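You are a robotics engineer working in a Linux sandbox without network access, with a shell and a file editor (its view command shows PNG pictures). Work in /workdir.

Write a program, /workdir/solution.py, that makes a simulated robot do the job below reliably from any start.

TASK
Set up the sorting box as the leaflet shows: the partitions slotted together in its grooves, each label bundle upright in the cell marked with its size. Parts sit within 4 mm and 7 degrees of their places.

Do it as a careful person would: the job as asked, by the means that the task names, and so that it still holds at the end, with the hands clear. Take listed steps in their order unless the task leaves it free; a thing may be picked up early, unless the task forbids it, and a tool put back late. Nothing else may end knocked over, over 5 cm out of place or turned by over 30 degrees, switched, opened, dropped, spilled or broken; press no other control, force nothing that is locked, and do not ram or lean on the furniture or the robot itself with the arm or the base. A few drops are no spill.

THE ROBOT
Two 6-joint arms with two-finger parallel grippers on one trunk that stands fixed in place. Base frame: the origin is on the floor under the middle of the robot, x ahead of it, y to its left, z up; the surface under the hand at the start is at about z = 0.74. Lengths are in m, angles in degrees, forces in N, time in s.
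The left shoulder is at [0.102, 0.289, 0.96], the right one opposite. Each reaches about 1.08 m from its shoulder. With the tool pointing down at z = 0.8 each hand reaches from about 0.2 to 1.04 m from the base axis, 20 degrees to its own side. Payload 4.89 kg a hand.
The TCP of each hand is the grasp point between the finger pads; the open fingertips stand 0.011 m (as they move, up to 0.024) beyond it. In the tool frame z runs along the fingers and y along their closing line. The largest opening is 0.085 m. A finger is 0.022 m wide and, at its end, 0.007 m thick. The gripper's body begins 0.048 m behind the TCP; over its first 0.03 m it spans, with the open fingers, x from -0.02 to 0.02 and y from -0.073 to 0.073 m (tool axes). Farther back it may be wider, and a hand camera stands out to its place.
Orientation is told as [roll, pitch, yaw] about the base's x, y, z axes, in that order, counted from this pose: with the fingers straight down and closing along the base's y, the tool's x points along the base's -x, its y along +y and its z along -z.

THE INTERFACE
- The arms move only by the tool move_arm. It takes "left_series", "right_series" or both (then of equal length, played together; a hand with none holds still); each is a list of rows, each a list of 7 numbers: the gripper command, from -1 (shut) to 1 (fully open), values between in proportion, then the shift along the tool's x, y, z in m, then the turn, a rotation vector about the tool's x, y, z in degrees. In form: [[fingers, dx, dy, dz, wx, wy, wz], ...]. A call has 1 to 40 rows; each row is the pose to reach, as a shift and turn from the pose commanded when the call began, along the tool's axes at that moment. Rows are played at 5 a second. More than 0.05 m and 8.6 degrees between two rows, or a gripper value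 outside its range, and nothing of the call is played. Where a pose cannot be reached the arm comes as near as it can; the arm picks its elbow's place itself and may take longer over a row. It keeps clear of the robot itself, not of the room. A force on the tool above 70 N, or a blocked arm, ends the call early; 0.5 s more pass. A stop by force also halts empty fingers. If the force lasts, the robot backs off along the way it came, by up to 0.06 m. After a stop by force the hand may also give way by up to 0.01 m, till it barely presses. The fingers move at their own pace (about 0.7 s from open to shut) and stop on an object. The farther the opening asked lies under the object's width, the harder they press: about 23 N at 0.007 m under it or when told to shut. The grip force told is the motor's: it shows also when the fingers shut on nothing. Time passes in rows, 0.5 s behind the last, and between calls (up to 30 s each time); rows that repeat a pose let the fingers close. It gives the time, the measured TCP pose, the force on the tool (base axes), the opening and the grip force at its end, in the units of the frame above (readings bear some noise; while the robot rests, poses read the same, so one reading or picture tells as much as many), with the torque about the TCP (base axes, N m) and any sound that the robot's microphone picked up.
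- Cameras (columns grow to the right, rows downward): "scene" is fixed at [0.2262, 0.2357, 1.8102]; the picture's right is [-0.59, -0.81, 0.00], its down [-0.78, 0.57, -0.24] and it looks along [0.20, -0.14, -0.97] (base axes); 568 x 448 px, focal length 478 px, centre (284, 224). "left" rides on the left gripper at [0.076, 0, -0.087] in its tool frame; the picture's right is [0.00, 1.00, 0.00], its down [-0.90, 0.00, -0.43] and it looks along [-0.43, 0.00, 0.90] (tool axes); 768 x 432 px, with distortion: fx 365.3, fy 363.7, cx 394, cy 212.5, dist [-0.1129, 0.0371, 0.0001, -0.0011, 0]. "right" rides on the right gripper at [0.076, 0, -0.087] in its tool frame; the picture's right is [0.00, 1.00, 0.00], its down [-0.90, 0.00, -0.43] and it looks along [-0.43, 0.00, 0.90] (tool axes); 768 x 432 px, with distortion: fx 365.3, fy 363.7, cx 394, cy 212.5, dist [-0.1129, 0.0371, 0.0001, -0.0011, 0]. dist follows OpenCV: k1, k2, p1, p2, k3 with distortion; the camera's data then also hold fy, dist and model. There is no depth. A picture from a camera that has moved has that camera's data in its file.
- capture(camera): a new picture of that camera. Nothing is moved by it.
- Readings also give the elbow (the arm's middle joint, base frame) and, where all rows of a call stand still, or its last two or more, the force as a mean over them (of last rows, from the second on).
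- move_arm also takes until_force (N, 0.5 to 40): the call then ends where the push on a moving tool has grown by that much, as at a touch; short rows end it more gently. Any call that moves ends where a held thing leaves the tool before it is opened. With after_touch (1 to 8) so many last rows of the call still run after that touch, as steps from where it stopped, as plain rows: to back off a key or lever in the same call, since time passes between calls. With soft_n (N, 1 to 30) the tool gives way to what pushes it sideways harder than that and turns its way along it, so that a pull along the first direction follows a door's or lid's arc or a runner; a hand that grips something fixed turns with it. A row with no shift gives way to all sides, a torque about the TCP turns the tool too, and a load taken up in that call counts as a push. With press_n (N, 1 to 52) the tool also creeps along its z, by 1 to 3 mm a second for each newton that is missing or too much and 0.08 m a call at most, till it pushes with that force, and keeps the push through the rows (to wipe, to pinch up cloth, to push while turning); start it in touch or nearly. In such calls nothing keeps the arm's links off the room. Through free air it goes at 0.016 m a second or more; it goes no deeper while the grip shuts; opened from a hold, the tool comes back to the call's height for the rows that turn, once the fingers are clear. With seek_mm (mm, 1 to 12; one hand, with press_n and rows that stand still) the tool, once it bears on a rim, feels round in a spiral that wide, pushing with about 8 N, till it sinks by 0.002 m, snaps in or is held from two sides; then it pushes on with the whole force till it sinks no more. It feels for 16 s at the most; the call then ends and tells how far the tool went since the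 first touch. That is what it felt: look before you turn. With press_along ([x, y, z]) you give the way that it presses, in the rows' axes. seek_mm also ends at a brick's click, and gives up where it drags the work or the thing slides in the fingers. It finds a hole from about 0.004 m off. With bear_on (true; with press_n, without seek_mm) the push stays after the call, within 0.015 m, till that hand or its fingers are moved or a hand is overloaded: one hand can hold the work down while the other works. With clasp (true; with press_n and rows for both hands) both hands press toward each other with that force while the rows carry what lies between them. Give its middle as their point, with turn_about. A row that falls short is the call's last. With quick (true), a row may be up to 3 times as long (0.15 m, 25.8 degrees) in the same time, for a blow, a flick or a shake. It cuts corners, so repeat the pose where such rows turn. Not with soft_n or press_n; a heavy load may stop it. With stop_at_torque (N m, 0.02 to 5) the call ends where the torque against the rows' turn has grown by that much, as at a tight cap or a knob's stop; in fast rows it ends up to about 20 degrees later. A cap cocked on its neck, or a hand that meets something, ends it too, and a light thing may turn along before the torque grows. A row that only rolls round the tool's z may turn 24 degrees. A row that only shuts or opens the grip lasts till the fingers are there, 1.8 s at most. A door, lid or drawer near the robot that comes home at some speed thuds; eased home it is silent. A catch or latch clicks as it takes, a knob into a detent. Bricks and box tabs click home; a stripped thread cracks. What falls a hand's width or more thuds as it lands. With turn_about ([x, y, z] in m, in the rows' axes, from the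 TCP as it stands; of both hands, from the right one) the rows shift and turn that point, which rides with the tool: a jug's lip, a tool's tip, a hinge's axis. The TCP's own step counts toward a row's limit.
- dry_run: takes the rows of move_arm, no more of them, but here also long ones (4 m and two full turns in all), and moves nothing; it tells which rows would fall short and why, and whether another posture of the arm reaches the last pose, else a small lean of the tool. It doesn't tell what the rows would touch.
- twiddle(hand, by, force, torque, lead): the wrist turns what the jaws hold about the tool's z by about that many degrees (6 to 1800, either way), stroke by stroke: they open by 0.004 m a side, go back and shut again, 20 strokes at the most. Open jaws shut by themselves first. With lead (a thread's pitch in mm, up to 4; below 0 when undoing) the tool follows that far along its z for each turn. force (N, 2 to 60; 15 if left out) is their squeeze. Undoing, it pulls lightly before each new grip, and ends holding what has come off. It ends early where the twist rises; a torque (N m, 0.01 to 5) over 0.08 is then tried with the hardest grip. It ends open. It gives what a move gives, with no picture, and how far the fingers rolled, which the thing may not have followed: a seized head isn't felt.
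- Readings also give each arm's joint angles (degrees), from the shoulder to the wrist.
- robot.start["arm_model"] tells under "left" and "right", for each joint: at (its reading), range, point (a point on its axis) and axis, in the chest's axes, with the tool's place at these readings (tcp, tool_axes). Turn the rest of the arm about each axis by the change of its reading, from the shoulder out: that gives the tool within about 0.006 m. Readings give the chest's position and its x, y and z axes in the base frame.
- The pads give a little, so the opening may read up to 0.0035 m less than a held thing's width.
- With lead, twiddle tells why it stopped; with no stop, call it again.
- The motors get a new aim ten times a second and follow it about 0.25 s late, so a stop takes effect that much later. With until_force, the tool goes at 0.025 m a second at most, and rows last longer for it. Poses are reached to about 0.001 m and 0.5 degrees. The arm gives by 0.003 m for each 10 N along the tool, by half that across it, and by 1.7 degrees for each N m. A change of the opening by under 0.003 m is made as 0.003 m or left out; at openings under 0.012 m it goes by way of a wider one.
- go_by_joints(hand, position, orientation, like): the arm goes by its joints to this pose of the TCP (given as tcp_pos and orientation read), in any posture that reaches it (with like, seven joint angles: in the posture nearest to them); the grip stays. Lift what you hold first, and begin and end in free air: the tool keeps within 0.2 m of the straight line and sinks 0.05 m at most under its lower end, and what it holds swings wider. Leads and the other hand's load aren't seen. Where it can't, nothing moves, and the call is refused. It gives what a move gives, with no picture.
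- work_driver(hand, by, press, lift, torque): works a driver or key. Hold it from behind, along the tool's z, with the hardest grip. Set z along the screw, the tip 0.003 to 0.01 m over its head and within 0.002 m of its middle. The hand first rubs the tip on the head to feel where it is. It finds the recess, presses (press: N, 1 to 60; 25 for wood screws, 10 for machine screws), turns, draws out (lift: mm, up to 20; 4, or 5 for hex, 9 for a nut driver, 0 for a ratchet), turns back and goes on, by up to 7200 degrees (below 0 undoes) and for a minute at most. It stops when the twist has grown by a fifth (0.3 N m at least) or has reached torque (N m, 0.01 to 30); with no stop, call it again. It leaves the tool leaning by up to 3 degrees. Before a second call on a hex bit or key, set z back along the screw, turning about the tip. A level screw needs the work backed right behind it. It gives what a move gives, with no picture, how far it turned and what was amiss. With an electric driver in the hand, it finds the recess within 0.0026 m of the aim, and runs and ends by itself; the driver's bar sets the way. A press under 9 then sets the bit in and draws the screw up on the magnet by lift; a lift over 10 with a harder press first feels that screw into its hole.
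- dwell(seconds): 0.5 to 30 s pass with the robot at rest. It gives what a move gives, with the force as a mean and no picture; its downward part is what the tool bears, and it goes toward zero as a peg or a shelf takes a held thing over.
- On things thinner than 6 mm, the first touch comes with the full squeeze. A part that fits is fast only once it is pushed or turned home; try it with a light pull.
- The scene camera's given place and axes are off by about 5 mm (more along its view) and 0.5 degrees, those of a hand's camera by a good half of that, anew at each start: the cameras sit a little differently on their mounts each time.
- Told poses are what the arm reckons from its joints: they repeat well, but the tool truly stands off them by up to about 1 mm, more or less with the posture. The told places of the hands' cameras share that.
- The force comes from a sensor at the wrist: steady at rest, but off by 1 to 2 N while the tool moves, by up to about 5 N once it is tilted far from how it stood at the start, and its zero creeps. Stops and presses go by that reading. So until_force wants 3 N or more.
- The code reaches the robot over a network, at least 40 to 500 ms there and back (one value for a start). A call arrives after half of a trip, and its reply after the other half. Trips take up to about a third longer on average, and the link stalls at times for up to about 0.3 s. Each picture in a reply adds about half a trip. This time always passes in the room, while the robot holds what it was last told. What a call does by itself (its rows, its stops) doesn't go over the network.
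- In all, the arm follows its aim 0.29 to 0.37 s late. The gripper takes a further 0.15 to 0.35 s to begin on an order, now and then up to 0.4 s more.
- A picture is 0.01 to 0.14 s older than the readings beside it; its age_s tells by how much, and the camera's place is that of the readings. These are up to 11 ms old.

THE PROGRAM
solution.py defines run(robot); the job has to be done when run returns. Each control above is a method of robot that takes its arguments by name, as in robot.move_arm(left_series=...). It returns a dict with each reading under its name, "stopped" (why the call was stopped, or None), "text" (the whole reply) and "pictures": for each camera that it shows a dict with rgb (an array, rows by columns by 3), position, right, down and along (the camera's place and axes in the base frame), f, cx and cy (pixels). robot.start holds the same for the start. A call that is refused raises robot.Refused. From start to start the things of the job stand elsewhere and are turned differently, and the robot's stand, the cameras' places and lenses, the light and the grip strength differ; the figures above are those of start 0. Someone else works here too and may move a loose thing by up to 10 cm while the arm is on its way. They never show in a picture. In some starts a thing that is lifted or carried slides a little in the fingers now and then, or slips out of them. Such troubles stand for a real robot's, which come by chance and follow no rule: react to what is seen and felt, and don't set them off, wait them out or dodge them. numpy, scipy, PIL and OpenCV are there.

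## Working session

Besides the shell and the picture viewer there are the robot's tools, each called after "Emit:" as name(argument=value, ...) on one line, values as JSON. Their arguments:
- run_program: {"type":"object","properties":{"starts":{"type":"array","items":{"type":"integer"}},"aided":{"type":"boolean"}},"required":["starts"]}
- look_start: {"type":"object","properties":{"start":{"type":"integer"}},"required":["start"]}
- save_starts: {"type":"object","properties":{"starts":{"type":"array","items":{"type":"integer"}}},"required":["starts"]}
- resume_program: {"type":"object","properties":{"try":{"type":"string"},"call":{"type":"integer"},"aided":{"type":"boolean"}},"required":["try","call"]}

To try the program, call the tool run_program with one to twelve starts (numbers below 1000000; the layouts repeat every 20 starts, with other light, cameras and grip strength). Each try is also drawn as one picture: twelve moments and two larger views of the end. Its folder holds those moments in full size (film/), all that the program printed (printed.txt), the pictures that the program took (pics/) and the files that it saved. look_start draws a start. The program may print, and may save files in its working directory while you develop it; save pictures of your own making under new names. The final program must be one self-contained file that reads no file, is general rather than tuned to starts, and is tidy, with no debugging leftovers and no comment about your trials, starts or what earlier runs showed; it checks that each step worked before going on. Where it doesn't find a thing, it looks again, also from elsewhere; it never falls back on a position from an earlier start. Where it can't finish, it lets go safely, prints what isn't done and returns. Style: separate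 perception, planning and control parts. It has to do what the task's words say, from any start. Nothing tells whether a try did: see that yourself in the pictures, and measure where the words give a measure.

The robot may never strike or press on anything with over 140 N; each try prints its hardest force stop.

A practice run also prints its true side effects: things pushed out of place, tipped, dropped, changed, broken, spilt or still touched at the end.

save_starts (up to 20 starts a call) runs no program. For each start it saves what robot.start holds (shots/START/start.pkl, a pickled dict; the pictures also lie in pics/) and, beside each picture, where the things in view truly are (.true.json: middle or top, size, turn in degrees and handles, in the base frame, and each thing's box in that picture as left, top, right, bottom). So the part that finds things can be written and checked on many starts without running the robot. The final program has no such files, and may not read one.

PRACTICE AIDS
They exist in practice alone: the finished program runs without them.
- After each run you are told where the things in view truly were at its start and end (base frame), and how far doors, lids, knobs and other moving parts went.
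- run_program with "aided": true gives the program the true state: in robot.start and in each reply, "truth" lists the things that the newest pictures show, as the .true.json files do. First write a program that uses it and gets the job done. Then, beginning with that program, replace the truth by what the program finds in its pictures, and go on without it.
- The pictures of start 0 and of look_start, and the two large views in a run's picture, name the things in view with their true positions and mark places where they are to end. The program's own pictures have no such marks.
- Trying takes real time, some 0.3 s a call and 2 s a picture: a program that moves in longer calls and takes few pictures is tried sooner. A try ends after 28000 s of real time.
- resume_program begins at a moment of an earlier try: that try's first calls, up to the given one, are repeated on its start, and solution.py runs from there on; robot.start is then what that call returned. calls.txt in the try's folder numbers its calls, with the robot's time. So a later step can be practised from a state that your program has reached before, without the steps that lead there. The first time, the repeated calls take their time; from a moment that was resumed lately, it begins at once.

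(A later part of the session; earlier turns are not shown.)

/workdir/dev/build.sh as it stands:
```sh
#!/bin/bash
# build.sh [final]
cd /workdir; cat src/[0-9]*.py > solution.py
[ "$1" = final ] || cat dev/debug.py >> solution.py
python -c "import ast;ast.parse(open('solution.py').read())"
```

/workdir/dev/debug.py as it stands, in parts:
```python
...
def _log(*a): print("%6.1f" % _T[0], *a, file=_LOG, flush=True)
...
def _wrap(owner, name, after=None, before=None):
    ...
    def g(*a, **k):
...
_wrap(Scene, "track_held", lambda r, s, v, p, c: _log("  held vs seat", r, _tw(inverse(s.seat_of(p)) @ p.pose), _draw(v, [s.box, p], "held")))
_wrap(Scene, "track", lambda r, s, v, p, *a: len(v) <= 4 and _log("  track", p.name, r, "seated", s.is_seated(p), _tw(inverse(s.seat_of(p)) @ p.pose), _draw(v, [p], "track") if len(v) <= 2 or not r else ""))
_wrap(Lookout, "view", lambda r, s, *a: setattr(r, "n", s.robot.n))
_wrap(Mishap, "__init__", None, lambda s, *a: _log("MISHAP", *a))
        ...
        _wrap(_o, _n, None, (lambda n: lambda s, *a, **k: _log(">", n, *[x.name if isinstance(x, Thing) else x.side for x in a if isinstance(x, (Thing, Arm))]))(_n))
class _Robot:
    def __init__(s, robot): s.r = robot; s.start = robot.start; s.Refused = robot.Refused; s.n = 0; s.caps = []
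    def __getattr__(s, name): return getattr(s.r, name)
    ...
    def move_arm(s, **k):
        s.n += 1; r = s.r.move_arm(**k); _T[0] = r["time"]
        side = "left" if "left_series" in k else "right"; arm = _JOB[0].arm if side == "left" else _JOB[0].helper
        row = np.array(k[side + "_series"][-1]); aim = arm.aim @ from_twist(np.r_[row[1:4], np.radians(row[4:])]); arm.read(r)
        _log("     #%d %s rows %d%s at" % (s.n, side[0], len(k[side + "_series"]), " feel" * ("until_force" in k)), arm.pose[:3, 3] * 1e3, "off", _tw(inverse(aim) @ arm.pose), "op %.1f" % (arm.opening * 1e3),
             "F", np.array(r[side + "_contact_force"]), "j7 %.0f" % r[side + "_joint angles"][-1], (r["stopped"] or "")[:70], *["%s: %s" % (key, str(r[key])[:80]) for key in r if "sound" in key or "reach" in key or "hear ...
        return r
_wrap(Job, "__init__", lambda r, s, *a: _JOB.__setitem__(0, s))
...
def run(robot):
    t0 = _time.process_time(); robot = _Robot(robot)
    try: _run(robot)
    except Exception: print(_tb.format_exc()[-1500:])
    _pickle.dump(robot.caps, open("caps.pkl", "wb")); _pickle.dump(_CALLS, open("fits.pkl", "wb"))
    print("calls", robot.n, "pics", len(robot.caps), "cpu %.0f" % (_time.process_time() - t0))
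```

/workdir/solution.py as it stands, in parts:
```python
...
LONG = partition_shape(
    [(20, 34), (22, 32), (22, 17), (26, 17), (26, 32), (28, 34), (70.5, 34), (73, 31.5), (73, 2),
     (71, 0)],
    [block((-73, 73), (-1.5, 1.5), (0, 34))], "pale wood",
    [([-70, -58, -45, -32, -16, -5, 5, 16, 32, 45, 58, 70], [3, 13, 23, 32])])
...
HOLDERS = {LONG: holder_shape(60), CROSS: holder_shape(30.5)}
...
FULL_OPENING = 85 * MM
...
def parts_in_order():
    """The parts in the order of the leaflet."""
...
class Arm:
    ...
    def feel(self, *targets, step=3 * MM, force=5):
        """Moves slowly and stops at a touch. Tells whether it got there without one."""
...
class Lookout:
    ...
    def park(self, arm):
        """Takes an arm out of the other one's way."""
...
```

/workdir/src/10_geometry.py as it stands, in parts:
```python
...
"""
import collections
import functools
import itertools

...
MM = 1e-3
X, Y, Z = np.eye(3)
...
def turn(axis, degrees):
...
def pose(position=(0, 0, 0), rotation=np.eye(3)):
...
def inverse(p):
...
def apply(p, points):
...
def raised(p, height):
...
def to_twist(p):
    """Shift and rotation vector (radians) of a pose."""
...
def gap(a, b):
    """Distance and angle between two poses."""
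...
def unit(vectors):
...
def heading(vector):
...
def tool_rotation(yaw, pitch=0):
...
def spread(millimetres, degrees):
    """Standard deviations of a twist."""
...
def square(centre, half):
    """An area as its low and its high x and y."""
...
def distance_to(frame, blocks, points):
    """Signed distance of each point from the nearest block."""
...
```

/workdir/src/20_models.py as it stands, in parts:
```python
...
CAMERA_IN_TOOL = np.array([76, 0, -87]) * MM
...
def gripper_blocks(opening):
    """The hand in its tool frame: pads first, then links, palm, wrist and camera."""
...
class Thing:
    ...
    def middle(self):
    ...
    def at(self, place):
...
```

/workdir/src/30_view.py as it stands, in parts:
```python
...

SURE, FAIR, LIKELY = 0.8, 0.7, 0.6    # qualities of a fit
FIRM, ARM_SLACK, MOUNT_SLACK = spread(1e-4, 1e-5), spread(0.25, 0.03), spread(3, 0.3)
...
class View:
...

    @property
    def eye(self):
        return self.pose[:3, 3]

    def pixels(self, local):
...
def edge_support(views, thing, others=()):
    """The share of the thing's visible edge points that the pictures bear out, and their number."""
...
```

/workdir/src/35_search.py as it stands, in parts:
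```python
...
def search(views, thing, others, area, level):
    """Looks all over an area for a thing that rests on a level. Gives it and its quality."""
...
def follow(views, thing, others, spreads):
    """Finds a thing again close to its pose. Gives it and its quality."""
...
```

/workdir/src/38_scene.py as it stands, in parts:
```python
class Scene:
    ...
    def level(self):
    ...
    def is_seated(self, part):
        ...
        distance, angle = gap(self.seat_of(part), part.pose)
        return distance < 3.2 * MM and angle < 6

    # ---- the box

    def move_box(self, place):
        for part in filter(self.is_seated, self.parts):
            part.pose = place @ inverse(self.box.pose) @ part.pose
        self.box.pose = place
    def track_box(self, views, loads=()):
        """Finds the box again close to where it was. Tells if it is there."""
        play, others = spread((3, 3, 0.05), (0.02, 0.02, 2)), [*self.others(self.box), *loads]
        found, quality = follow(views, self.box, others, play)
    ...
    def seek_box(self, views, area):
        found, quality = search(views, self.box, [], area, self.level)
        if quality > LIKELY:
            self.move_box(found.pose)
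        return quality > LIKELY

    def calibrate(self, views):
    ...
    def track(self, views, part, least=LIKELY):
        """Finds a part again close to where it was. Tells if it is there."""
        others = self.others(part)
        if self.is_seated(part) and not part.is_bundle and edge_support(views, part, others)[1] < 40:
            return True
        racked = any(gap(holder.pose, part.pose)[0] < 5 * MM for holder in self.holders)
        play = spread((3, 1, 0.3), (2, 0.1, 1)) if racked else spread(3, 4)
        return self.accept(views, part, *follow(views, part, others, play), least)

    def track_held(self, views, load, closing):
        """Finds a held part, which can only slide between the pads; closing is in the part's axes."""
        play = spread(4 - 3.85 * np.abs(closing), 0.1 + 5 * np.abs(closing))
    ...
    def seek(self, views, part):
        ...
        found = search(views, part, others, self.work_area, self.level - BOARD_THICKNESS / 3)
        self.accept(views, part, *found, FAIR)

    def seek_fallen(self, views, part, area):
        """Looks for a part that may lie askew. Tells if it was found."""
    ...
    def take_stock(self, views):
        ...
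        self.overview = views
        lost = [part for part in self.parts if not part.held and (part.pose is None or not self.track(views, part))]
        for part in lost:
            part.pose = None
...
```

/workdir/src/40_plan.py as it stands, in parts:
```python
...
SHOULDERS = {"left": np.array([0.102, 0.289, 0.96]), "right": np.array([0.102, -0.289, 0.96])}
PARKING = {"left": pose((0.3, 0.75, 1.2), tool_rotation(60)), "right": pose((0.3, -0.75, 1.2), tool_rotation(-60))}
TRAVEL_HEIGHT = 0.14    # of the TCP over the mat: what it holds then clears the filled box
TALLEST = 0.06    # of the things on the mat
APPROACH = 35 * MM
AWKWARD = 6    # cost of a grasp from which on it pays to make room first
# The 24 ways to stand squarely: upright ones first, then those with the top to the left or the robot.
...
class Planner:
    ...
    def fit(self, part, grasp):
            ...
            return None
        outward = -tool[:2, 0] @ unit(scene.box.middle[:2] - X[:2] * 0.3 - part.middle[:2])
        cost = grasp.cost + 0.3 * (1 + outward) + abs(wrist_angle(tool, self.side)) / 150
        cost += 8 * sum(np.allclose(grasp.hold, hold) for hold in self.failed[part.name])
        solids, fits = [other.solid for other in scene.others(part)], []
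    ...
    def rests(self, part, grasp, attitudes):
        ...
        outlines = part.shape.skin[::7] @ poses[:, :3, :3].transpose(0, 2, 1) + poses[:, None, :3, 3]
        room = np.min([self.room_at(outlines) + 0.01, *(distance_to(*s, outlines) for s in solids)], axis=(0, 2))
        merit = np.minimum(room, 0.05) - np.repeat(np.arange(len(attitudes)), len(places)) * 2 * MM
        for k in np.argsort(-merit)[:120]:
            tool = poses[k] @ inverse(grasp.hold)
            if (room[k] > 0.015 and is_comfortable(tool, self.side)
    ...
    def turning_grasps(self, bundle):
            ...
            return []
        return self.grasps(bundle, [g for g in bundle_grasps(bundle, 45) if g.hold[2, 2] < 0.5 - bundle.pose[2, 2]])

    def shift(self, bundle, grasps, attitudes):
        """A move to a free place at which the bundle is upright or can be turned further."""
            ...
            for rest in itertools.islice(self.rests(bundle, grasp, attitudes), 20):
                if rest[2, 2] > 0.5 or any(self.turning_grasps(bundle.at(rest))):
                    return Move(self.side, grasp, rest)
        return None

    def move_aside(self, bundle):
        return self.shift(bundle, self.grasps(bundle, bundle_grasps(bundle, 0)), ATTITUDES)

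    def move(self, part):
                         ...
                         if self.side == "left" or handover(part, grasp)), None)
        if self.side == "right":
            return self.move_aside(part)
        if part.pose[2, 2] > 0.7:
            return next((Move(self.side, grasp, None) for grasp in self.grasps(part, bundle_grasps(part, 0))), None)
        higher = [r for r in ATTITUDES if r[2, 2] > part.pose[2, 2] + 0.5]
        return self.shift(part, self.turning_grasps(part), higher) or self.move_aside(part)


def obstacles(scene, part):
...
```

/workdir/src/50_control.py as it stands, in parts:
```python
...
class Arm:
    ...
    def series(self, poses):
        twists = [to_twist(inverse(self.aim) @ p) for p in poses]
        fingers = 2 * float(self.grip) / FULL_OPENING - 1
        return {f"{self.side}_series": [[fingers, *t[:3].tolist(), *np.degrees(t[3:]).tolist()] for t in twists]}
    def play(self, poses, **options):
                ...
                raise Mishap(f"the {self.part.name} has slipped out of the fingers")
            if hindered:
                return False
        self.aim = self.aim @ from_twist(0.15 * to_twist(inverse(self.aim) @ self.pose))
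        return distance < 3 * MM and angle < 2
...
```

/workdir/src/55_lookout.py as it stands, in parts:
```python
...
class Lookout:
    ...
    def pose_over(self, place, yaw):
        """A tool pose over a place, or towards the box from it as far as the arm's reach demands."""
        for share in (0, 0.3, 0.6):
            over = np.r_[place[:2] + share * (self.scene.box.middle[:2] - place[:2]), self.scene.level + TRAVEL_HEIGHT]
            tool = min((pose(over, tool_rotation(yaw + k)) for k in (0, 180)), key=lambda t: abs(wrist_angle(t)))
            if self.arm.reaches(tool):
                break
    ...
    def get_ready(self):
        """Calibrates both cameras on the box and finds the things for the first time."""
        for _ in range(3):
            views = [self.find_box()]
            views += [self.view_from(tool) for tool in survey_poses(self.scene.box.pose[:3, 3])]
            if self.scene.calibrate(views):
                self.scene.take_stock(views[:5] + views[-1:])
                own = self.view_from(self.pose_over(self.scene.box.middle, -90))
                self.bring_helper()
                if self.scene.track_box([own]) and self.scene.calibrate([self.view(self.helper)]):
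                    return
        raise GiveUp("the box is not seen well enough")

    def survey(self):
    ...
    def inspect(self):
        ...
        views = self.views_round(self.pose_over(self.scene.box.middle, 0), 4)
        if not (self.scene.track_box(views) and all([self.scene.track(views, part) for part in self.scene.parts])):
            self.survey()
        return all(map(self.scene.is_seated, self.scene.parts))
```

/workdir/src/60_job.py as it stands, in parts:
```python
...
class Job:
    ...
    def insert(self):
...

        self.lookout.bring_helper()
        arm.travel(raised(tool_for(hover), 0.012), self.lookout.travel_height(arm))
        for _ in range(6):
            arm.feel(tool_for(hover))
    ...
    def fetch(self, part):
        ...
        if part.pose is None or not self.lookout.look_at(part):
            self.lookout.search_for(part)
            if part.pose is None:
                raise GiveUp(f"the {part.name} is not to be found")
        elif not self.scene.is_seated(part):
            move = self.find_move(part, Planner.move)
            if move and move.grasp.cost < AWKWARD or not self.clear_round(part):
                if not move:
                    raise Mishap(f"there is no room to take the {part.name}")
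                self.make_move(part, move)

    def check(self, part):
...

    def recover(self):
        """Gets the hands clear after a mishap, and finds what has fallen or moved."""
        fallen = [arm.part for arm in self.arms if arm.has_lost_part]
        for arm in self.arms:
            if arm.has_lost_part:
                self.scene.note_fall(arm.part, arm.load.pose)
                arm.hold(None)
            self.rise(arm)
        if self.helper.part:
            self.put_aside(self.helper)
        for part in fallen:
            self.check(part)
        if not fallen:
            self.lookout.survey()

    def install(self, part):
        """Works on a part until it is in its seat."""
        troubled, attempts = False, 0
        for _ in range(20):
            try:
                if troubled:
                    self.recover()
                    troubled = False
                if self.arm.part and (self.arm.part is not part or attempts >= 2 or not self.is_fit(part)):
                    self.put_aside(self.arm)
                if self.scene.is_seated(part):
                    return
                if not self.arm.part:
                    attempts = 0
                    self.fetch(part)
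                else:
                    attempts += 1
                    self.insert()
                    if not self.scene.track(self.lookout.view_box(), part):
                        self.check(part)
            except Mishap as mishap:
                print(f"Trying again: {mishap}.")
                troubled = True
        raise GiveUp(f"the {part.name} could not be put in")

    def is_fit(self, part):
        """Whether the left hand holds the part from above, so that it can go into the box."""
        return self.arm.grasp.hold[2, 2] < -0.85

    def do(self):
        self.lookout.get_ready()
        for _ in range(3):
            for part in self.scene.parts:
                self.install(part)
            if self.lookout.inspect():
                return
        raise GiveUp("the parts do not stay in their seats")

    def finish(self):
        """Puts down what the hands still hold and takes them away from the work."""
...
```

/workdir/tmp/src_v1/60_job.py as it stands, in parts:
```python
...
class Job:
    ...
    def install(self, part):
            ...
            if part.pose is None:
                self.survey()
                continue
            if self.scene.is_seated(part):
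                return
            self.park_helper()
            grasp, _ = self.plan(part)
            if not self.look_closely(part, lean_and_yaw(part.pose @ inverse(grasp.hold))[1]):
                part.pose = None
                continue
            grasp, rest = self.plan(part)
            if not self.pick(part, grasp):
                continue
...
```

View /workdir/runs/014_start45/film.png

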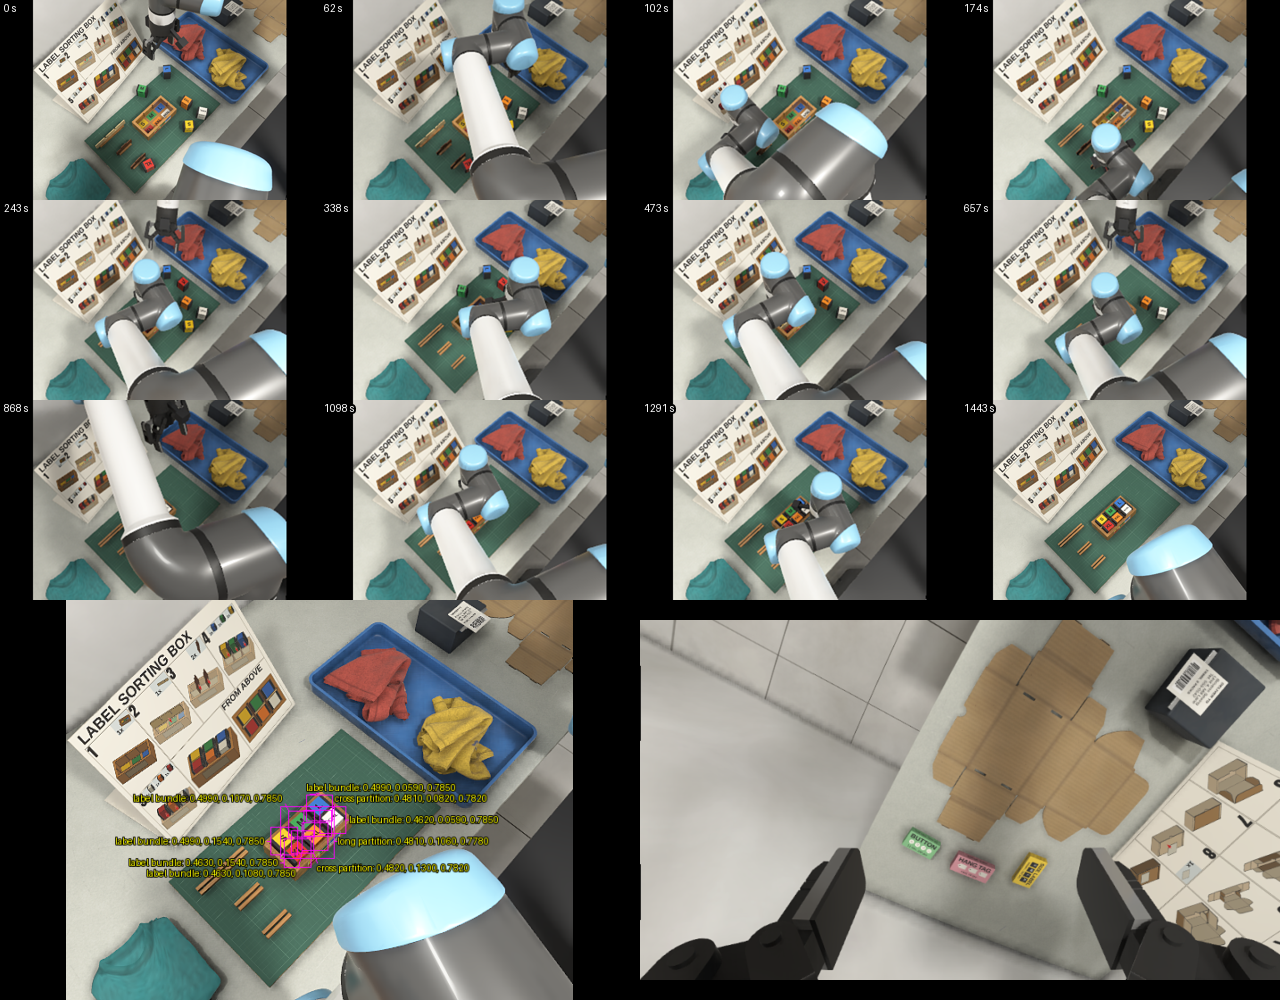

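```bash
cd /workdir && rm -rf tmp/src_v2 && cp -r src tmp/src_v2 && python - <<'EOF'
import re
def sub(f,a,b):
    s=open(f).read(); assert s.count(a)==1,(f,a,s.count(a)); open(f,'w').write(s.replace(a,b))
f='src/30_view.py'
sub(f,'SURE, FAIR, LIKELY = 0.8, 0.7, 0.6    # qualities of a fit','SURE, FAIR, LIKELY, POSSIBLE = 0.8, 0.7, 0.6, 0.45    # qualities of a fit')

f='src/38_scene.py'
sub(f,'''        play, others = spread((3, 3, 0.05), (0.02, 0.02, 2)), [*self.others(self.box), *loads]''',
'''        play, others = spread((3, 3, 1e-3), (1e-3, 1e-3, 2)), [*self.others(self.box), *loads]''')
sub(f,'''        found, quality = search(views, self.box, [], area, self.level)
        if quality > LIKELY:
            self.move_box(found.pose)
        return quality > LIKELY
''','''        """Looks for the box all over an area; it is taken to stay on its level. Tells if it was found."""
        found, quality = search(views, self.box, [], area, self.level)
        if quality > POSSIBLE:
            self.move_box(pose((*found.pose[:2, 3], self.level), turn(Z, heading(found.pose[:, 0]))))
        return quality > POSSIBLE and self.track_box(views) or quality > FAIR
''')
sub(f,'''        """Finds a part again close to where it was. Tells if it is there."""
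        others = self.others(part)
        if self.is_seated(part) and not part.is_bundle and edge_support(views, part, others)[1] < 40:
            return True
        racked = any(gap(holder.pose, part.pose)[0] < 5 * MM for holder in self.holders)
        play = spread((3, 1, 0.3), (2, 0.1, 1)) if racked else spread(3, 4)
        return self.accept(views, part, *follow(views, part, others, play), least)
''','''        """Finds a part again close to where it was. Tells if it is there."""
        if part.pose is None:
            return False
        racked = any(gap(holder.pose, part.pose)[0] < 5 * MM for holder in self.holders)
        play = spread((3, 1, 0.3), (2, 0.1, 1)) if racked else spread(3, 4)
        found, quality = follow(views, part, self.others(part), play)
        if self.is_built_in(part):
            return self.accept(views, part, found, quality, SURE) or True
        return self.accept(views, part, found, quality, least)
''')
sub(f,'''        return distance < 3.2 * MM and angle < 6
''','''        return distance < 3.2 * MM and angle < 6

    def is_built_in(self, part):
        """Whether it is a seated partition that later parts hold fast and largely hide."""
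        return (not part.is_bundle and self.is_seated(part)
                and any(map(self.is_seated, self.parts[self.parts.index(part) + 1:])))
''')
sub(f,'''        self.accept(views, part, *found, FAIR)

''','''        self.accept(views, part, *found, POSSIBLE)

''')
sub(f,'''        lost = [part for part in self.parts if not part.held and (part.pose is None or not self.track(views, part))]
''','''        lost = [part for part in self.parts if not part.held and not self.track(views, part)]
''')

f='src/40_plan.py'
sub(f,'''PARKING = {"left": pose((0.3, 0.75, 1.2), tool_rotation(60)), "right": pose((0.3, -0.75, 1.2), tool_rotation(-60))}''',
'''PARKING = {"left": pose((0.25, 0.8, 1.2), tool_rotation(60)),
           "right": pose((0.25, -0.8, 1.2), tool_rotation(-60))}''')
sub(f,'''APPROACH = 35 * MM
''','''MAT_REACH = 0.13    # from the box to the mat's far edge, behind which the leaflet stands
APPROACH = 35 * MM
''')
sub(f,'''        outward = -tool[:2, 0] @ unit(scene.box.middle[:2] - X[:2] * 0.3 - part.middle[:2])
        cost = grasp.cost + 0.3 * (1 + outward) + abs(wrist_angle(tool, self.side)) / 150
''','''        overhang = max(0, apply(tool, CAMERA_IN_TOOL)[0] - scene.box.middle[0] - MAT_REACH)
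        cost = grasp.cost + 30 * overhang + abs(wrist_angle(tool, self.side)) / 150
''')
sub(f,'''        return self.grasps(bundle, [g for g in bundle_grasps(bundle, 45) if g.hold[2, 2] < 0.5 - bundle.pose[2, 2]])
''','''        upside_down = bundle.pose[2, 2] < -0.5
        return self.grasps(bundle, [g for g in bundle_grasps(bundle, 45) if upside_down or g.hold[2, 2] < -0.5])
''')
sub(f,'''        return self.shift(bundle, self.grasps(bundle, bundle_grasps(bundle, 0)), ATTITUDES)
''','''        """A move to a free place; the hand leans if it cannot get at the bundle otherwise."""
        moves = (self.shift(bundle, self.grasps(bundle, bundle_grasps(bundle, lean)), ATTITUDES)
                 for lean in (0, 25))
        return next(filter(None, moves), None)
''')
sub(f,'''        if self.side == "right":
            return self.move_aside(part)
        if part.pose[2, 2] > 0.7:
            return next((Move(self.side, grasp, None) for grasp in self.grasps(part, bundle_grasps(part, 0))), None)
        higher = [r for r in ATTITUDES if r[2, 2] > part.pose[2, 2] + 0.5]
        return self.shift(part, self.turning_grasps(part), higher) or self.move_aside(part)
''','''        if self.side == "right":
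            return self.move_aside(part)
        if part.pose[2, 2] > 0.7:
            grasp = next(self.grasps(part, bundle_grasps(part, 0)), None)
            return Move(self.side, grasp, None) if grasp else self.move_aside(part)
        higher = [r for r in ATTITUDES if r[2, 2] > part.pose[2, 2] + 0.5]
        return self.shift(part, self.turning_grasps(part), higher) or self.move_aside(part)
''')

f='src/50_control.py'
sub(f,'''    @property
    def solid(self):
        return self.pose, gripper_blocks(self.opening)
''','''    def catch_up(self):
        """Reads the arm anew: a hard stop of the other one may have moved it."""
        self.read(self.robot.dwell(seconds=0.5))
        if gap(self.aim, self.pose)[0] > 3 * MM:
            self.aim = self.pose

    @property
    def solid(self):
        return self.pose, gripper_blocks(self.opening)
''')
sub(f,'''        twists = [to_twist(inverse(self.aim) @ p) for p in poses]
''','''        """Poses as the rows of a call; their turn goes on smoothly beyond half a circle."""
        twists = [to_twist(inverse(self.aim) @ p) for p in poses]
        for before, twist in zip(twists, twists[1:]):
            if np.linalg.norm(twist[3:] - before[3:]) > np.pi:
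                twist[3:] -= 2 * np.pi * unit(twist[3:])
''')
sub(f,'''            if hindered:
                return False
''','''            if reply["stopped"] and "until_force" not in options:
                raise Mishap(f"the {self.side} arm was stopped on its way")
            if hindered:
                return False
''')

f='src/55_lookout.py'
sub(f,'''        for share in (0, 0.3, 0.6):
            over = np.r_[place[:2] + share * (self.scene.box.middle[:2] - place[:2]), self.scene.level + TRAVEL_HEIGHT]
            tool = min((pose(over, tool_rotation(yaw + k)) for k in (0, 180)), key=lambda t: abs(wrist_angle(t)))
''','''        centre = raised(self.scene.box.pose, TRAVEL_HEIGHT)[:3, 3]
        offset = np.minimum(place - centre, MAT_REACH * X + Y) * (1, 1, 0)
        for share in (1, 0.7, 0.4):
            tools = [pose(centre + share * offset, tool_rotation(yaw + k)) for k in (0, 180)]
            tool = min(tools, key=lambda t: abs(wrist_angle(t)))
''')
sub(f,'''        """Calibrates both cameras on the box and finds the things for the first time."""
        for _ in range(3):
            views = [self.find_box()]
            views += [self.view_from(tool) for tool in survey_poses(self.scene.box.pose[:3, 3])]
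            if self.scene.calibrate(views):
                self.scene.take_stock(views[:5] + views[-1:])
                own = self.view_from(self.pose_over(self.scene.box.middle, -90))
                self.bring_helper()
                if self.scene.track_box([own]) and self.scene.calibrate([self.view(self.helper)]):
                    return
        raise GiveUp("the box is not seen well enough")
''','''        """Calibrates both cameras on the box and finds the things. Tells if that worked."""
        views = [self.find_box()]
        views += [self.view_from(tool) for tool in survey_poses(self.scene.box.pose[:3, 3])]
        if not self.scene.calibrate(views):
            return False
        self.scene.take_stock(views[:5] + views[-1:])
        own = self.view_from(self.pose_over(self.scene.box.middle, -90))
        self.bring_helper()
        return self.scene.track_box([own]) and self.scene.calibrate([self.view(self.helper)])
''')
sub(f,'''        self.survey()
        for offset in itertools.product((0, -0.12, 0.12), (0, 0.14, -0.14, -0.26), [0]):
            if part.pose is None:
                place = self.scene.box.middle + offset
                self.scene.seek_fallen(self.views_round(self.pose_over(place, 0), 3), part, square(place, 0.08))
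''','''        self.survey()
        if part.pose is not None and self.look_at(part):
            return
        part.pose = None
        for x, y in itertools.product((0, -0.12, 0.12, -0.24), (0, 0.14, -0.14, -0.26, 0.26)):
            place = self.scene.box.middle + (x, y, 0)
            views = self.views_round(self.pose_over(place, 0), 3)
            if self.scene.seek_fallen(views, part, square(place, 0.08)):
                return
        raise GiveUp(f"the {part.name} is not to be found")
''')
sub(f,'''        if not (self.scene.track_box(views) and all([self.scene.track(views, part) for part in self.scene.parts])):
            self.survey()
        return all(map(self.scene.is_seated, self.scene.parts))
''','''        scene = self.scene
        if not (scene.track_box(views) and all([scene.track(views, part) for part in scene.parts])):
            self.survey()
        return all(map(scene.is_seated, scene.parts))
''')
EOF
grep -n "" src/60_job.py | sed -n 1,20p
```

```text
1:# ======================================================================================
2:# The job
3:# ======================================================================================
4:
5:class Job:
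6:    """The left arm puts the parts in while the right one watches; that one also helps to fetch them."""
7:
8:    def __init__(self, robot):
9:        self.scene = Scene()
10:        self.arms = self.arm, self.helper = Arm(robot, "left"), Arm(robot, "right")
11:        self.lookout = Lookout(robot, self.scene, self.arm, self.helper)
12:        self.failed = collections.defaultdict(list)    # the holds that came to nothing, by part
13:        self.cleared = set()    # parts, each with a bundle that was moved out of its way
14:
15:    def make_way_for(self, arm):
16:        self.lookout.park(self.helper if arm is self.arm else self.arm)
17:
18:    def planner(self, arm):
19:        self.make_way_for(arm)
20:        reaches = functools.partial(arm.reaches, height=self.lookout.travel_height(arm))
```

```bash
cd /workdir && python - <<'EOF'
def sub(f,a,b):
    s=open(f).read(); assert s.count(a)==1,(f,a,s.count(a)); open(f,'w').write(s.replace(a,b))
f='src/60_job.py'
sub(f,'''        self.cleared = set()    # parts, each with a bundle that was moved out of its way
''','''        self.cleared = set()    # parts, each with a bundle that was moved out of its way
        self.entries = 0    # tries to put the held part in
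        self.troubled = False
''')
sub(f,'''        self.lookout.bring_helper()
        arm.travel(raised(tool_for(hover), 0.012), self.lookout.travel_height(arm))
''','''        self.make_way_for(arm)
        arm.travel(raised(tool_for(hover), 0.012), self.lookout.travel_height(arm))
        self.lookout.bring_helper()
''')
sub(f,'''            self.lookout.search_for(part)
            if part.pose is None:
                raise GiveUp(f"the {part.name} is not to be found")
        elif not self.scene.is_seated(part):
            move = self.find_move(part, Planner.move)
            if move and move.grasp.cost < AWKWARD or not self.clear_round(part):
                if not move:
                    raise Mishap(f"there is no room to take the {part.name}")
                self.make_move(part, move)
''','''            self.lookout.search_for(part)
        if not self.scene.is_seated(part):
            move = self.find_move(part, Planner.move)
            if move and move.grasp.cost < AWKWARD or not self.clear_round(part):
                if not move:
                    raise Mishap(f"there is no room to take the {part.name}")
                self.make_move(part, move)
''')
s=open(f).read()
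a=s.index('    def recover(self):'); b=s.index('    def finish(self):')
s=s[:a]+'''    def recover(self):
        """Gets the hands clear after a mishap, and finds what has fallen or moved."""
        for arm in self.arms:
            arm.catch_up()
        fallen = [arm.part for arm in self.arms if arm.has_lost_part]
        for arm in self.arms:
            if arm.has_lost_part:
                self.scene.note_fall(arm.part, arm.load.pose)
                arm.hold(None)
            self.rise(arm)
        if self.helper.part:
            self.put_aside(self.helper)
        for part in fallen:
            self.check(part)
        if not fallen:
            self.lookout.survey()

    def advance(self, part):
        """Takes the next step that brings a part to its seat. Tells if it is there."""
        arm = self.arm
        from_above = arm.part is part and arm.grasp.hold[2, 2] < -0.85
        if from_above and self.entries < 2:
            self.entries += 1
            self.insert()
            if not self.scene.track(self.lookout.view_box(), part):
                self.check(part)
        elif arm.part:
            self.put_aside(arm)
        elif not self.scene.is_seated(part):
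            self.entries = 0
            self.fetch(part)
        return self.scene.is_seated(part)

    def persist(self, step, tries):
        """Repeats a step until it tells that its work is done, and gets over mishaps on the way."""
        for _ in range(tries):
            try:
                if self.troubled:
                    self.recover()
                    self.troubled = False
                if step():
                    return True
            except Mishap as mishap:
                print(f"Trying again: {mishap}.")
                self.troubled = True
        return False

    def do(self):
        if not self.persist(self.lookout.get_ready, 3):
            raise GiveUp("the box is not seen well enough")
        for _ in range(3):
            for part in self.scene.parts:
                if not self.persist(functools.partial(self.advance, part), 20):
                    raise GiveUp(f"the {part.name} could not be put in")
            if self.persist(self.lookout.inspect, 1):
                return
        raise GiveUp("the parts do not stay in their seats")

'''+s[b:]
open(f,'w').write(s)
EOF
sed -n '/def finish/,$p' src/60_job.py
```

```text
    def finish(self):
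        """Puts down what the hands still hold and takes them away from the work."""
        for arm in self.arms:
            try:
                if arm.part:
                    self.rise(arm)
                    self.put_aside(arm)
            except Mishap as mishap:
                print(f"While clearing up: {mishap}.")
                arm.let_go(arm.grasp.opening)
            self.lookout.park(arm)


def run(robot):
    job = Job(robot)
    try:
        job.do()
    except (GiveUp, robot.Refused) as reason:
        print(f"Giving up: {reason}.")
    job.finish()
    missing = [part.name for part in job.scene.parts if not job.scene.is_seated(part)]
    print("Not in place: " + ", ".join(missing) if missing else "All parts are in their places.")
```

```bash
cd /workdir && python - <<'EOF'
def sub(f,a,b):
    s=open(f).read(); assert s.count(a)==1,(f,a,s.count(a)); open(f,'w').write(s.replace(a,b))
f='src/60_job.py'
s=open(f).read()
a=s.index('    def do(self):'); b=s.index('def run(robot):')
s=s[:a]+'''    def install(self, part):
        """Works on a part until it is in its seat. The job can go on without a bundle."""
        try:
            if not self.persist(functools.partial(self.advance, part), 16):
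                raise GiveUp(f"the {part.name} could not be put in")
        except GiveUp as reason:
            if not part.is_bundle:
                raise
            print(f"Going on for now: {reason}.")

    def do(self):
        if not self.persist(self.lookout.get_ready, 3):
            raise GiveUp("the box is not seen well enough")
        for _ in range(3):
            for part in self.scene.parts:
                self.install(part)
            if self.persist(self.lookout.inspect, 1):
                return
        raise GiveUp("not all parts are in their seats")

    def finish(self):
        """Puts down what the hands still hold and takes them away from the work."""
        for arm in self.arms:
            with contextlib.suppress(Mishap):
                if arm.part:
                    self.rise(arm)
                    self.put_aside(arm)
            with contextlib.suppress(Mishap):
                if arm.part:
                    arm.feel(raised(arm.aim, self.scene.level - arm.aim[2, 3]))
            with contextlib.suppress(Mishap):
                if arm.part:
                    arm.let_go(arm.grasp.opening)
                self.lookout.park(arm)


'''+s[b:]
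open(f,'w').write(s)
sub('src/10_geometry.py','import collections\n','import collections\nimport contextlib\n')

f='dev/debug.py'
sub(f,'''_wrap(Scene, "track", lambda r, s, v, p, *a: len(v) <= 4 and _log(''','''_wrap(Scene, "track", lambda r, s, v, p, *a: len(v) <= 4 and p.pose is not None and _log(''')
sub(f,'''        s.n += 1; r = s.r.move_arm(**k); _T[0] = r["time"]
        side = "left" if "left_series" in k else "right"; arm = _JOB[0].arm if side == "left" else _JOB[0].helper
''','''        side = "left" if "left_series" in k else "right"; arm = _JOB[0].arm if side == "left" else _JOB[0].helper
        dropped = _sabotage(arm, k)
        s.n += 1; r = s.r.move_arm(**k); _T[0] = r["time"]
        if dropped: r["stopped"] = "SABOTAGE drop"
''')
sub(f,'''class _Robot:
''','''_SAB = {}; _PLAN = {}; _PHASE = [None]
def _sabotage(arm, k):
    """_PLAN[name] = (phase, share): opens the fingers on the way."""
    if arm.side != "left" or not arm.part or arm.part.name not in _PLAN or _PHASE[0] != "insert": return False
    phase, share = _PLAN[arm.part.name]; rows = k["left_series"]
    if (phase == "entry") != ("until_force" in k): return False
    del _PLAN[arm.part.name]; n = max(1, int(len(rows) * share)); wide = 2 * (arm.grasp.width + 0.012) / FULL_OPENING - 1
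    tail = (rows + [rows[-1]] * 5)[n:n + 4]
    k["left_series"] = rows[:n] + [[wide, *r[1:]] for r in tail] + [[wide, *tail[-1][1:]]] * 3 + [[-1, *tail[-1][1:]]] * 6
    k.pop("until_force", None); print("SABOTAGE", arm.part.name, phase, round(share, 2)); return True
def _plan_sabotage(robot):
    rng = np.random.default_rng(int(abs(sum(robot.start["left_tcp_pos"]) + sum(robot.start["right_tcp_pos"])) * 1e4) + _SAB.get("seed", 0))
    for part in parts_in_order():
        if rng.random() < _SAB.get("bundle" if part.is_bundle else "partition", 0):
            _PLAN[part.name] = ("entry" if rng.random() < _SAB.get("entry", 0) else "carry", rng.uniform(*_SAB.get("share", (0, 0.8))))
_wrap(Job, "insert", None, lambda s: _PHASE.__setitem__(0, "insert"))
_wrap(Job, "advance", None, lambda s, p: _PHASE.__setitem__(0, None))
_wrap(Job, "recover", None, lambda s: _PHASE.__setitem__(0, None))
class _Robot:
    def dwell(s, **k):
        s.n += 1; r = s.r.dwell(**k); _T[0] = r["time"]; return r
''')
sub(f,'''    t0 = _time.process_time(); robot = _Robot(robot)
''','''    t0 = _time.process_time(); robot = _Robot(robot); _plan_sabotage(robot)
''')
sub(f,'''_wrap(Lookout, "view", lambda''','''_STATES = []
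def _state(s, p):
    sc = s.scene; _STATES.append(dict(t=_T[0], side=s.side, part=p.name, box=sc.box.pose, parts=[q.pose for q in sc.parts], holders=[(h.shape is HOLDERS[LONG], h.pose) for h in sc.holders], overview=[(v.n, v.pose, v.hands, v.camera.gains) for v in sc.overview]))
_wrap(Planner, "move", None, _state)
_wrap(Lookout, "view", lambda''')
sub(f,'''_pickle.dump(_CALLS, open("fits.pkl", "wb"))''','''_pickle.dump(_CALLS, open("fits.pkl", "wb")); _pickle.dump(_STATES, open("states.pkl", "wb"))''')
open('dev/build.sh','w').write('''#!/bin/bash
# build.sh [final | "python dict of sabotage settings"]
cd /workdir; cat src/[0-9]*.py > solution.py
if [ "$1" != final ]; then cat dev/debug.py >> solution.py; [ -n "$1" ] && echo "_SAB.update($1)" >> solution.py; fi
python -c "import ast;ast.parse(open('solution.py').read())"
''')
EOF
dev/build.sh; python dev/t8.py | head -12; python dev/t7.py runs/014_start48 2>&1 | cut -c1-200 | tail -22
```

```text
room 0.06685
Move(side='left', grasp=Grasp(hold=array([[-0.  ,  0.  ,  1.  ,  0.  ],
       [-1.  , -0.  , -0.  ,  0.  ],
       [ 0.  , -1.  ,  0.  ,  0.02],
       [ 0.  ,  0.  ,  0.  ,  1.  ]]), width=np.float64(0.042), cost=np.float64(2.217064699006637), sink=0, opening=np.float64(0.062)), rest=array([[-1.  ,  0.  ,  0.  ,  0.41],
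       [ 0.  ,  0.  ,  1.  , -0.16],
       [ 0.  ,  1.  ,  0.  ,  0.76],
       [ 0.  ,  0.  ,  0.  ,  1.  ]]))
[[ 0  0  0  0  0  0  0  0  0  0  0  0  0  0  0  0  0  0  0  0  0  0  0  0  0  0  0  0  0  0]
 [ 0  0  0  0  0  0  0  0  0  0  0  0  0  0  0  0  0  0  0  0  0  0  0  0  0  0  0  0  0  0]
 [ 0  0  0  0  0  0  0  0  0  0  0  0  0  0  0  0  0  0  0  0  0  0  0  0  0  0  0  0  0  0]
 [ 0  0  0  0  0  0  0  0  0  0  0  0  0  0  0  0  0  0  0  0  0  0  0  0  0  0  0  0  0  0]
runs/014_start48 stock 17.2 [428.27 -45.69 749.99] [ -0.03   0.   -90.  ]
long partition [503.36 117.66 767.34] up 1.0 ('[ 0.    0.   44.36] [180.   0.   0.]', 0.003, 0.023, np.float64(2.2), False) 0.4s
left cross partition [353.06 117.64 772.33] up 1.0 ('[ 0.    0.   59.36] [180.   0.   0.]', 0.003, 0.023, np.float64(0.4), False) 0.0s
right cross partition [428.19 117.8  771.77] up 1.0 ('[ 0.    0.   59.36] [180.   0.   0.]', 0.003, 0.023, np.float64(0.4), False) 0.0s
bundle S [ 418.32 -200.87  773.83] up 1.0 ('[ 0.    0.   34.71] [180.  -0.   0.]', np.float64(0.03), np.float64(0.05), np.float64(0.1), False) 0.2s
bundle M [ 556.47 -194.92  773.63] up 1.0 ('[ 0.    0.   34.71] [  0. 180.   0.]', np.float64(0.03), np.float64(0.05), np.float64(0.2), False) 0.2s
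bundle L [ 325.04 -118.9   773.87] up 1.0 ('[ 0.    0.   34.71] [180.  -0.   0.]', np.float64(0.03), np.float64(0.05), np.float64(0.2), False) 0.4s
bundle XL [ 487.42 -259.1   773.61] up 1.0 ('[ 0.    0.   34.71] [180.  -0.   0.]', np.float64(0.03), np.float64(0.05), np.float64(0.0), False) 0.4s
bundle XXL [319.08 -31.66 774.  ] up 1.0 ('[ 0.    0.   34.71] [180.  -0.   0.]', np.float64(0.03), np.float64(0.05), np.float64(0.5), False) 0.3s
bundle XXXL [ 263.48 -269.17  769.4 ] up 1.0 ('[ 0.    0.   34.71] [180.  -0.   0.]', np.float64(0.03), np.float64(0.05), np.float64(1.0), False) 0.4s
aside long partition [528.28 -55.68 749.99] [ 0.  0. 90.] 0.23502731323242188
aside left cross partition [528.28 -55.68 749.99] [ 0.  0. 90.] 0.02030158042907715
[0, 0, 0, 0, -12, -12, 12, 12, -48, -48, 0, 0, 0, 0, 36, 36, 0, 0, 0, 0, -12, -12, 12, 12, 48, 48, 0, 0, 0, 0, -36, -36]
[0, 0, 0, 0, 0, 0, 0, 0, 0, 0, 0, 0, 0, 0, 0, 0, 0, 0, 0, 0, 0, 0, 0, 0]
```

```bash
cd /workdir && python - <<'EOF'
def sub(f,a,b):
    s=open(f).read(); assert s.count(a)==1,(f,a,s.count(a)); open(f,'w').write(s.replace(a,b))
f='src/40_plan.py'
sub(f,"cost = grasp.cost + 30 * overhang + abs(wrist_angle(tool, self.side)) / 150","cost = grasp.cost + 30 * overhang + (wrist_angle(tool, self.side) / 110) ** 4")
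sub(f,'''                if rest[2, 2] > 0.5 or any(self.turning_grasps(bundle.at(rest))):
''','''                onward = itertools.islice(self.turning_grasps(bundle.at(rest)), 1) if rest[2, 2] < 0.5 else [None]
                if any(step is None or step.cost < 0.75 * AWKWARD for step in onward):
''')
s=open(f).read()
a=s.index('    def shift(self'); b=s.index('    def move_aside')
s=s[:a]+'''    def is_easy_to_turn(self, bundle):
        return any(grasp.cost < 0.75 * AWKWARD for grasp in itertools.islice(self.turning_grasps(bundle), 1))

    def shift(self, bundle, grasps, attitudes):
        """A move to a free place at which the bundle is upright or can be turned further."""
        for grasp in itertools.islice(grasps, 4):
            for rest in itertools.islice(self.rests(bundle, grasp, attitudes), 30):
                if rest[2, 2] > 0.5 or self.is_easy_to_turn(bundle.at(rest)):
                    return Move(self.side, grasp, rest)
        return None

'''+s[b:]
open(f,'w').write(s)
EOF
python dev/t8.py | head -8;  python dev/t7.py runs/014_start43 2>&1 | cut -c1-220 | grep -A1 -E "up (0|-0)"; dev/build.sh
```

```text
room 0.06685
Move(side='left', grasp=Grasp(hold=array([[-0.  ,  0.  ,  1.  ,  0.  ],
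       [-1.  , -0.  , -0.  ,  0.  ],
       [ 0.  , -1.  ,  0.  ,  0.02],
       [ 0.  ,  0.  ,  0.  ,  1.  ]]), width=np.float64(0.042), cost=np.float64(2.0076762851145684), sink=0, opening=np.float64(0.062)), rest=array([[-1.  ,  0.  ,  0.  ,  0.49],
       [ 0.  ,  0.  ,  1.  , -0.16],
       [ 0.  ,  1.  ,  0.  ,  0.76],
       [ 0.  ,  0.  ,  0.  ,  1.  ]]))
bundle M [ 247.45 -138.65  754.68] up -0.0 ('[ 0.    0.   21.37] [69.28 69.28 69.28]', np.float64(0.042), np.float64(0.062), np.float64(2.0), '[ 350.59 -244.96  763.86] [-90.  -0.  -0.]') 0.7s
   then ('[-0.    0.   27.58] [100.84 100.84  41.77]', np.float64(2.00302197840358), '[ 350.59 -264.96  772.86] [0. 0. 0.]')
```

```bash
cd /workdir && python - <<'EOF'
def sub(f,a,b):
    s=open(f).read(); assert s.count(a)==1,(f,a,s.count(a)); open(f,'w').write(s.replace(a,b))
f='src/40_plan.py'
sub(f,'''        room = np.min([self.room_at(outlines) + 0.01, *(distance_to(*s, outlines) for s in solids)], axis=(0, 2))
        merit = np.minimum(room, 0.05) - np.repeat(np.arange(len(attitudes)), len(places)) * 2 * MM
        for k in np.argsort(-merit)[:120]:
''','''        room = np.min([self.room_at(outlines) + 0.01, *(distance_to(*s, outlines) for s in solids)], (0, 2))
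        rank = np.repeat(np.arange(len(attitudes)), len(places))
        remoteness = np.linalg.norm(poses[:, :2, 3] - SHOULDERS["left"][:2] - X[:2] * 0.35, axis=1)
        for k in np.argsort(2 * MM * rank + 0.02 * remoteness - np.minimum(room, 0.05))[:120]:
''')
EOF
python dev/t8.py | head -8;  python dev/t7.py runs/014_start43 2>&1 | cut -c1-220 | grep -A1 -E "up (0|-0)"; dev/build.sh
```

```text
room 0.06685
Move(side='left', grasp=Grasp(hold=array([[-0.  ,  0.  ,  1.  ,  0.  ],
       [-1.  , -0.  , -0.  ,  0.  ],
       [ 0.  , -1.  ,  0.  ,  0.02],
       [ 0.  ,  0.  ,  0.  ,  1.  ]]), width=np.float64(0.042), cost=np.float64(2.0076762851145684), sink=0, opening=np.float64(0.062)), rest=array([[-1.  ,  0.  ,  0.  ,  0.49],
       [ 0.  ,  0.  ,  1.  , -0.16],
       [ 0.  ,  1.  ,  0.  ,  0.76],
       [ 0.  ,  0.  ,  0.  ,  1.  ]]))
bundle M [ 247.45 -138.65  754.68] up -0.0 ('[ 0.    0.   21.37] [69.28 69.28 69.28]', np.float64(0.042), np.float64(0.062), np.float64(2.0), '[ 350.59 -244.96  763.86] [-90.  -0.  -0.]') 0.7s
   then ('[-0.    0.   27.58] [100.84 100.84  41.77]', np.float64(2.00302197840358), '[ 350.59 -244.96  772.86] [0. 0. 0.]')
```

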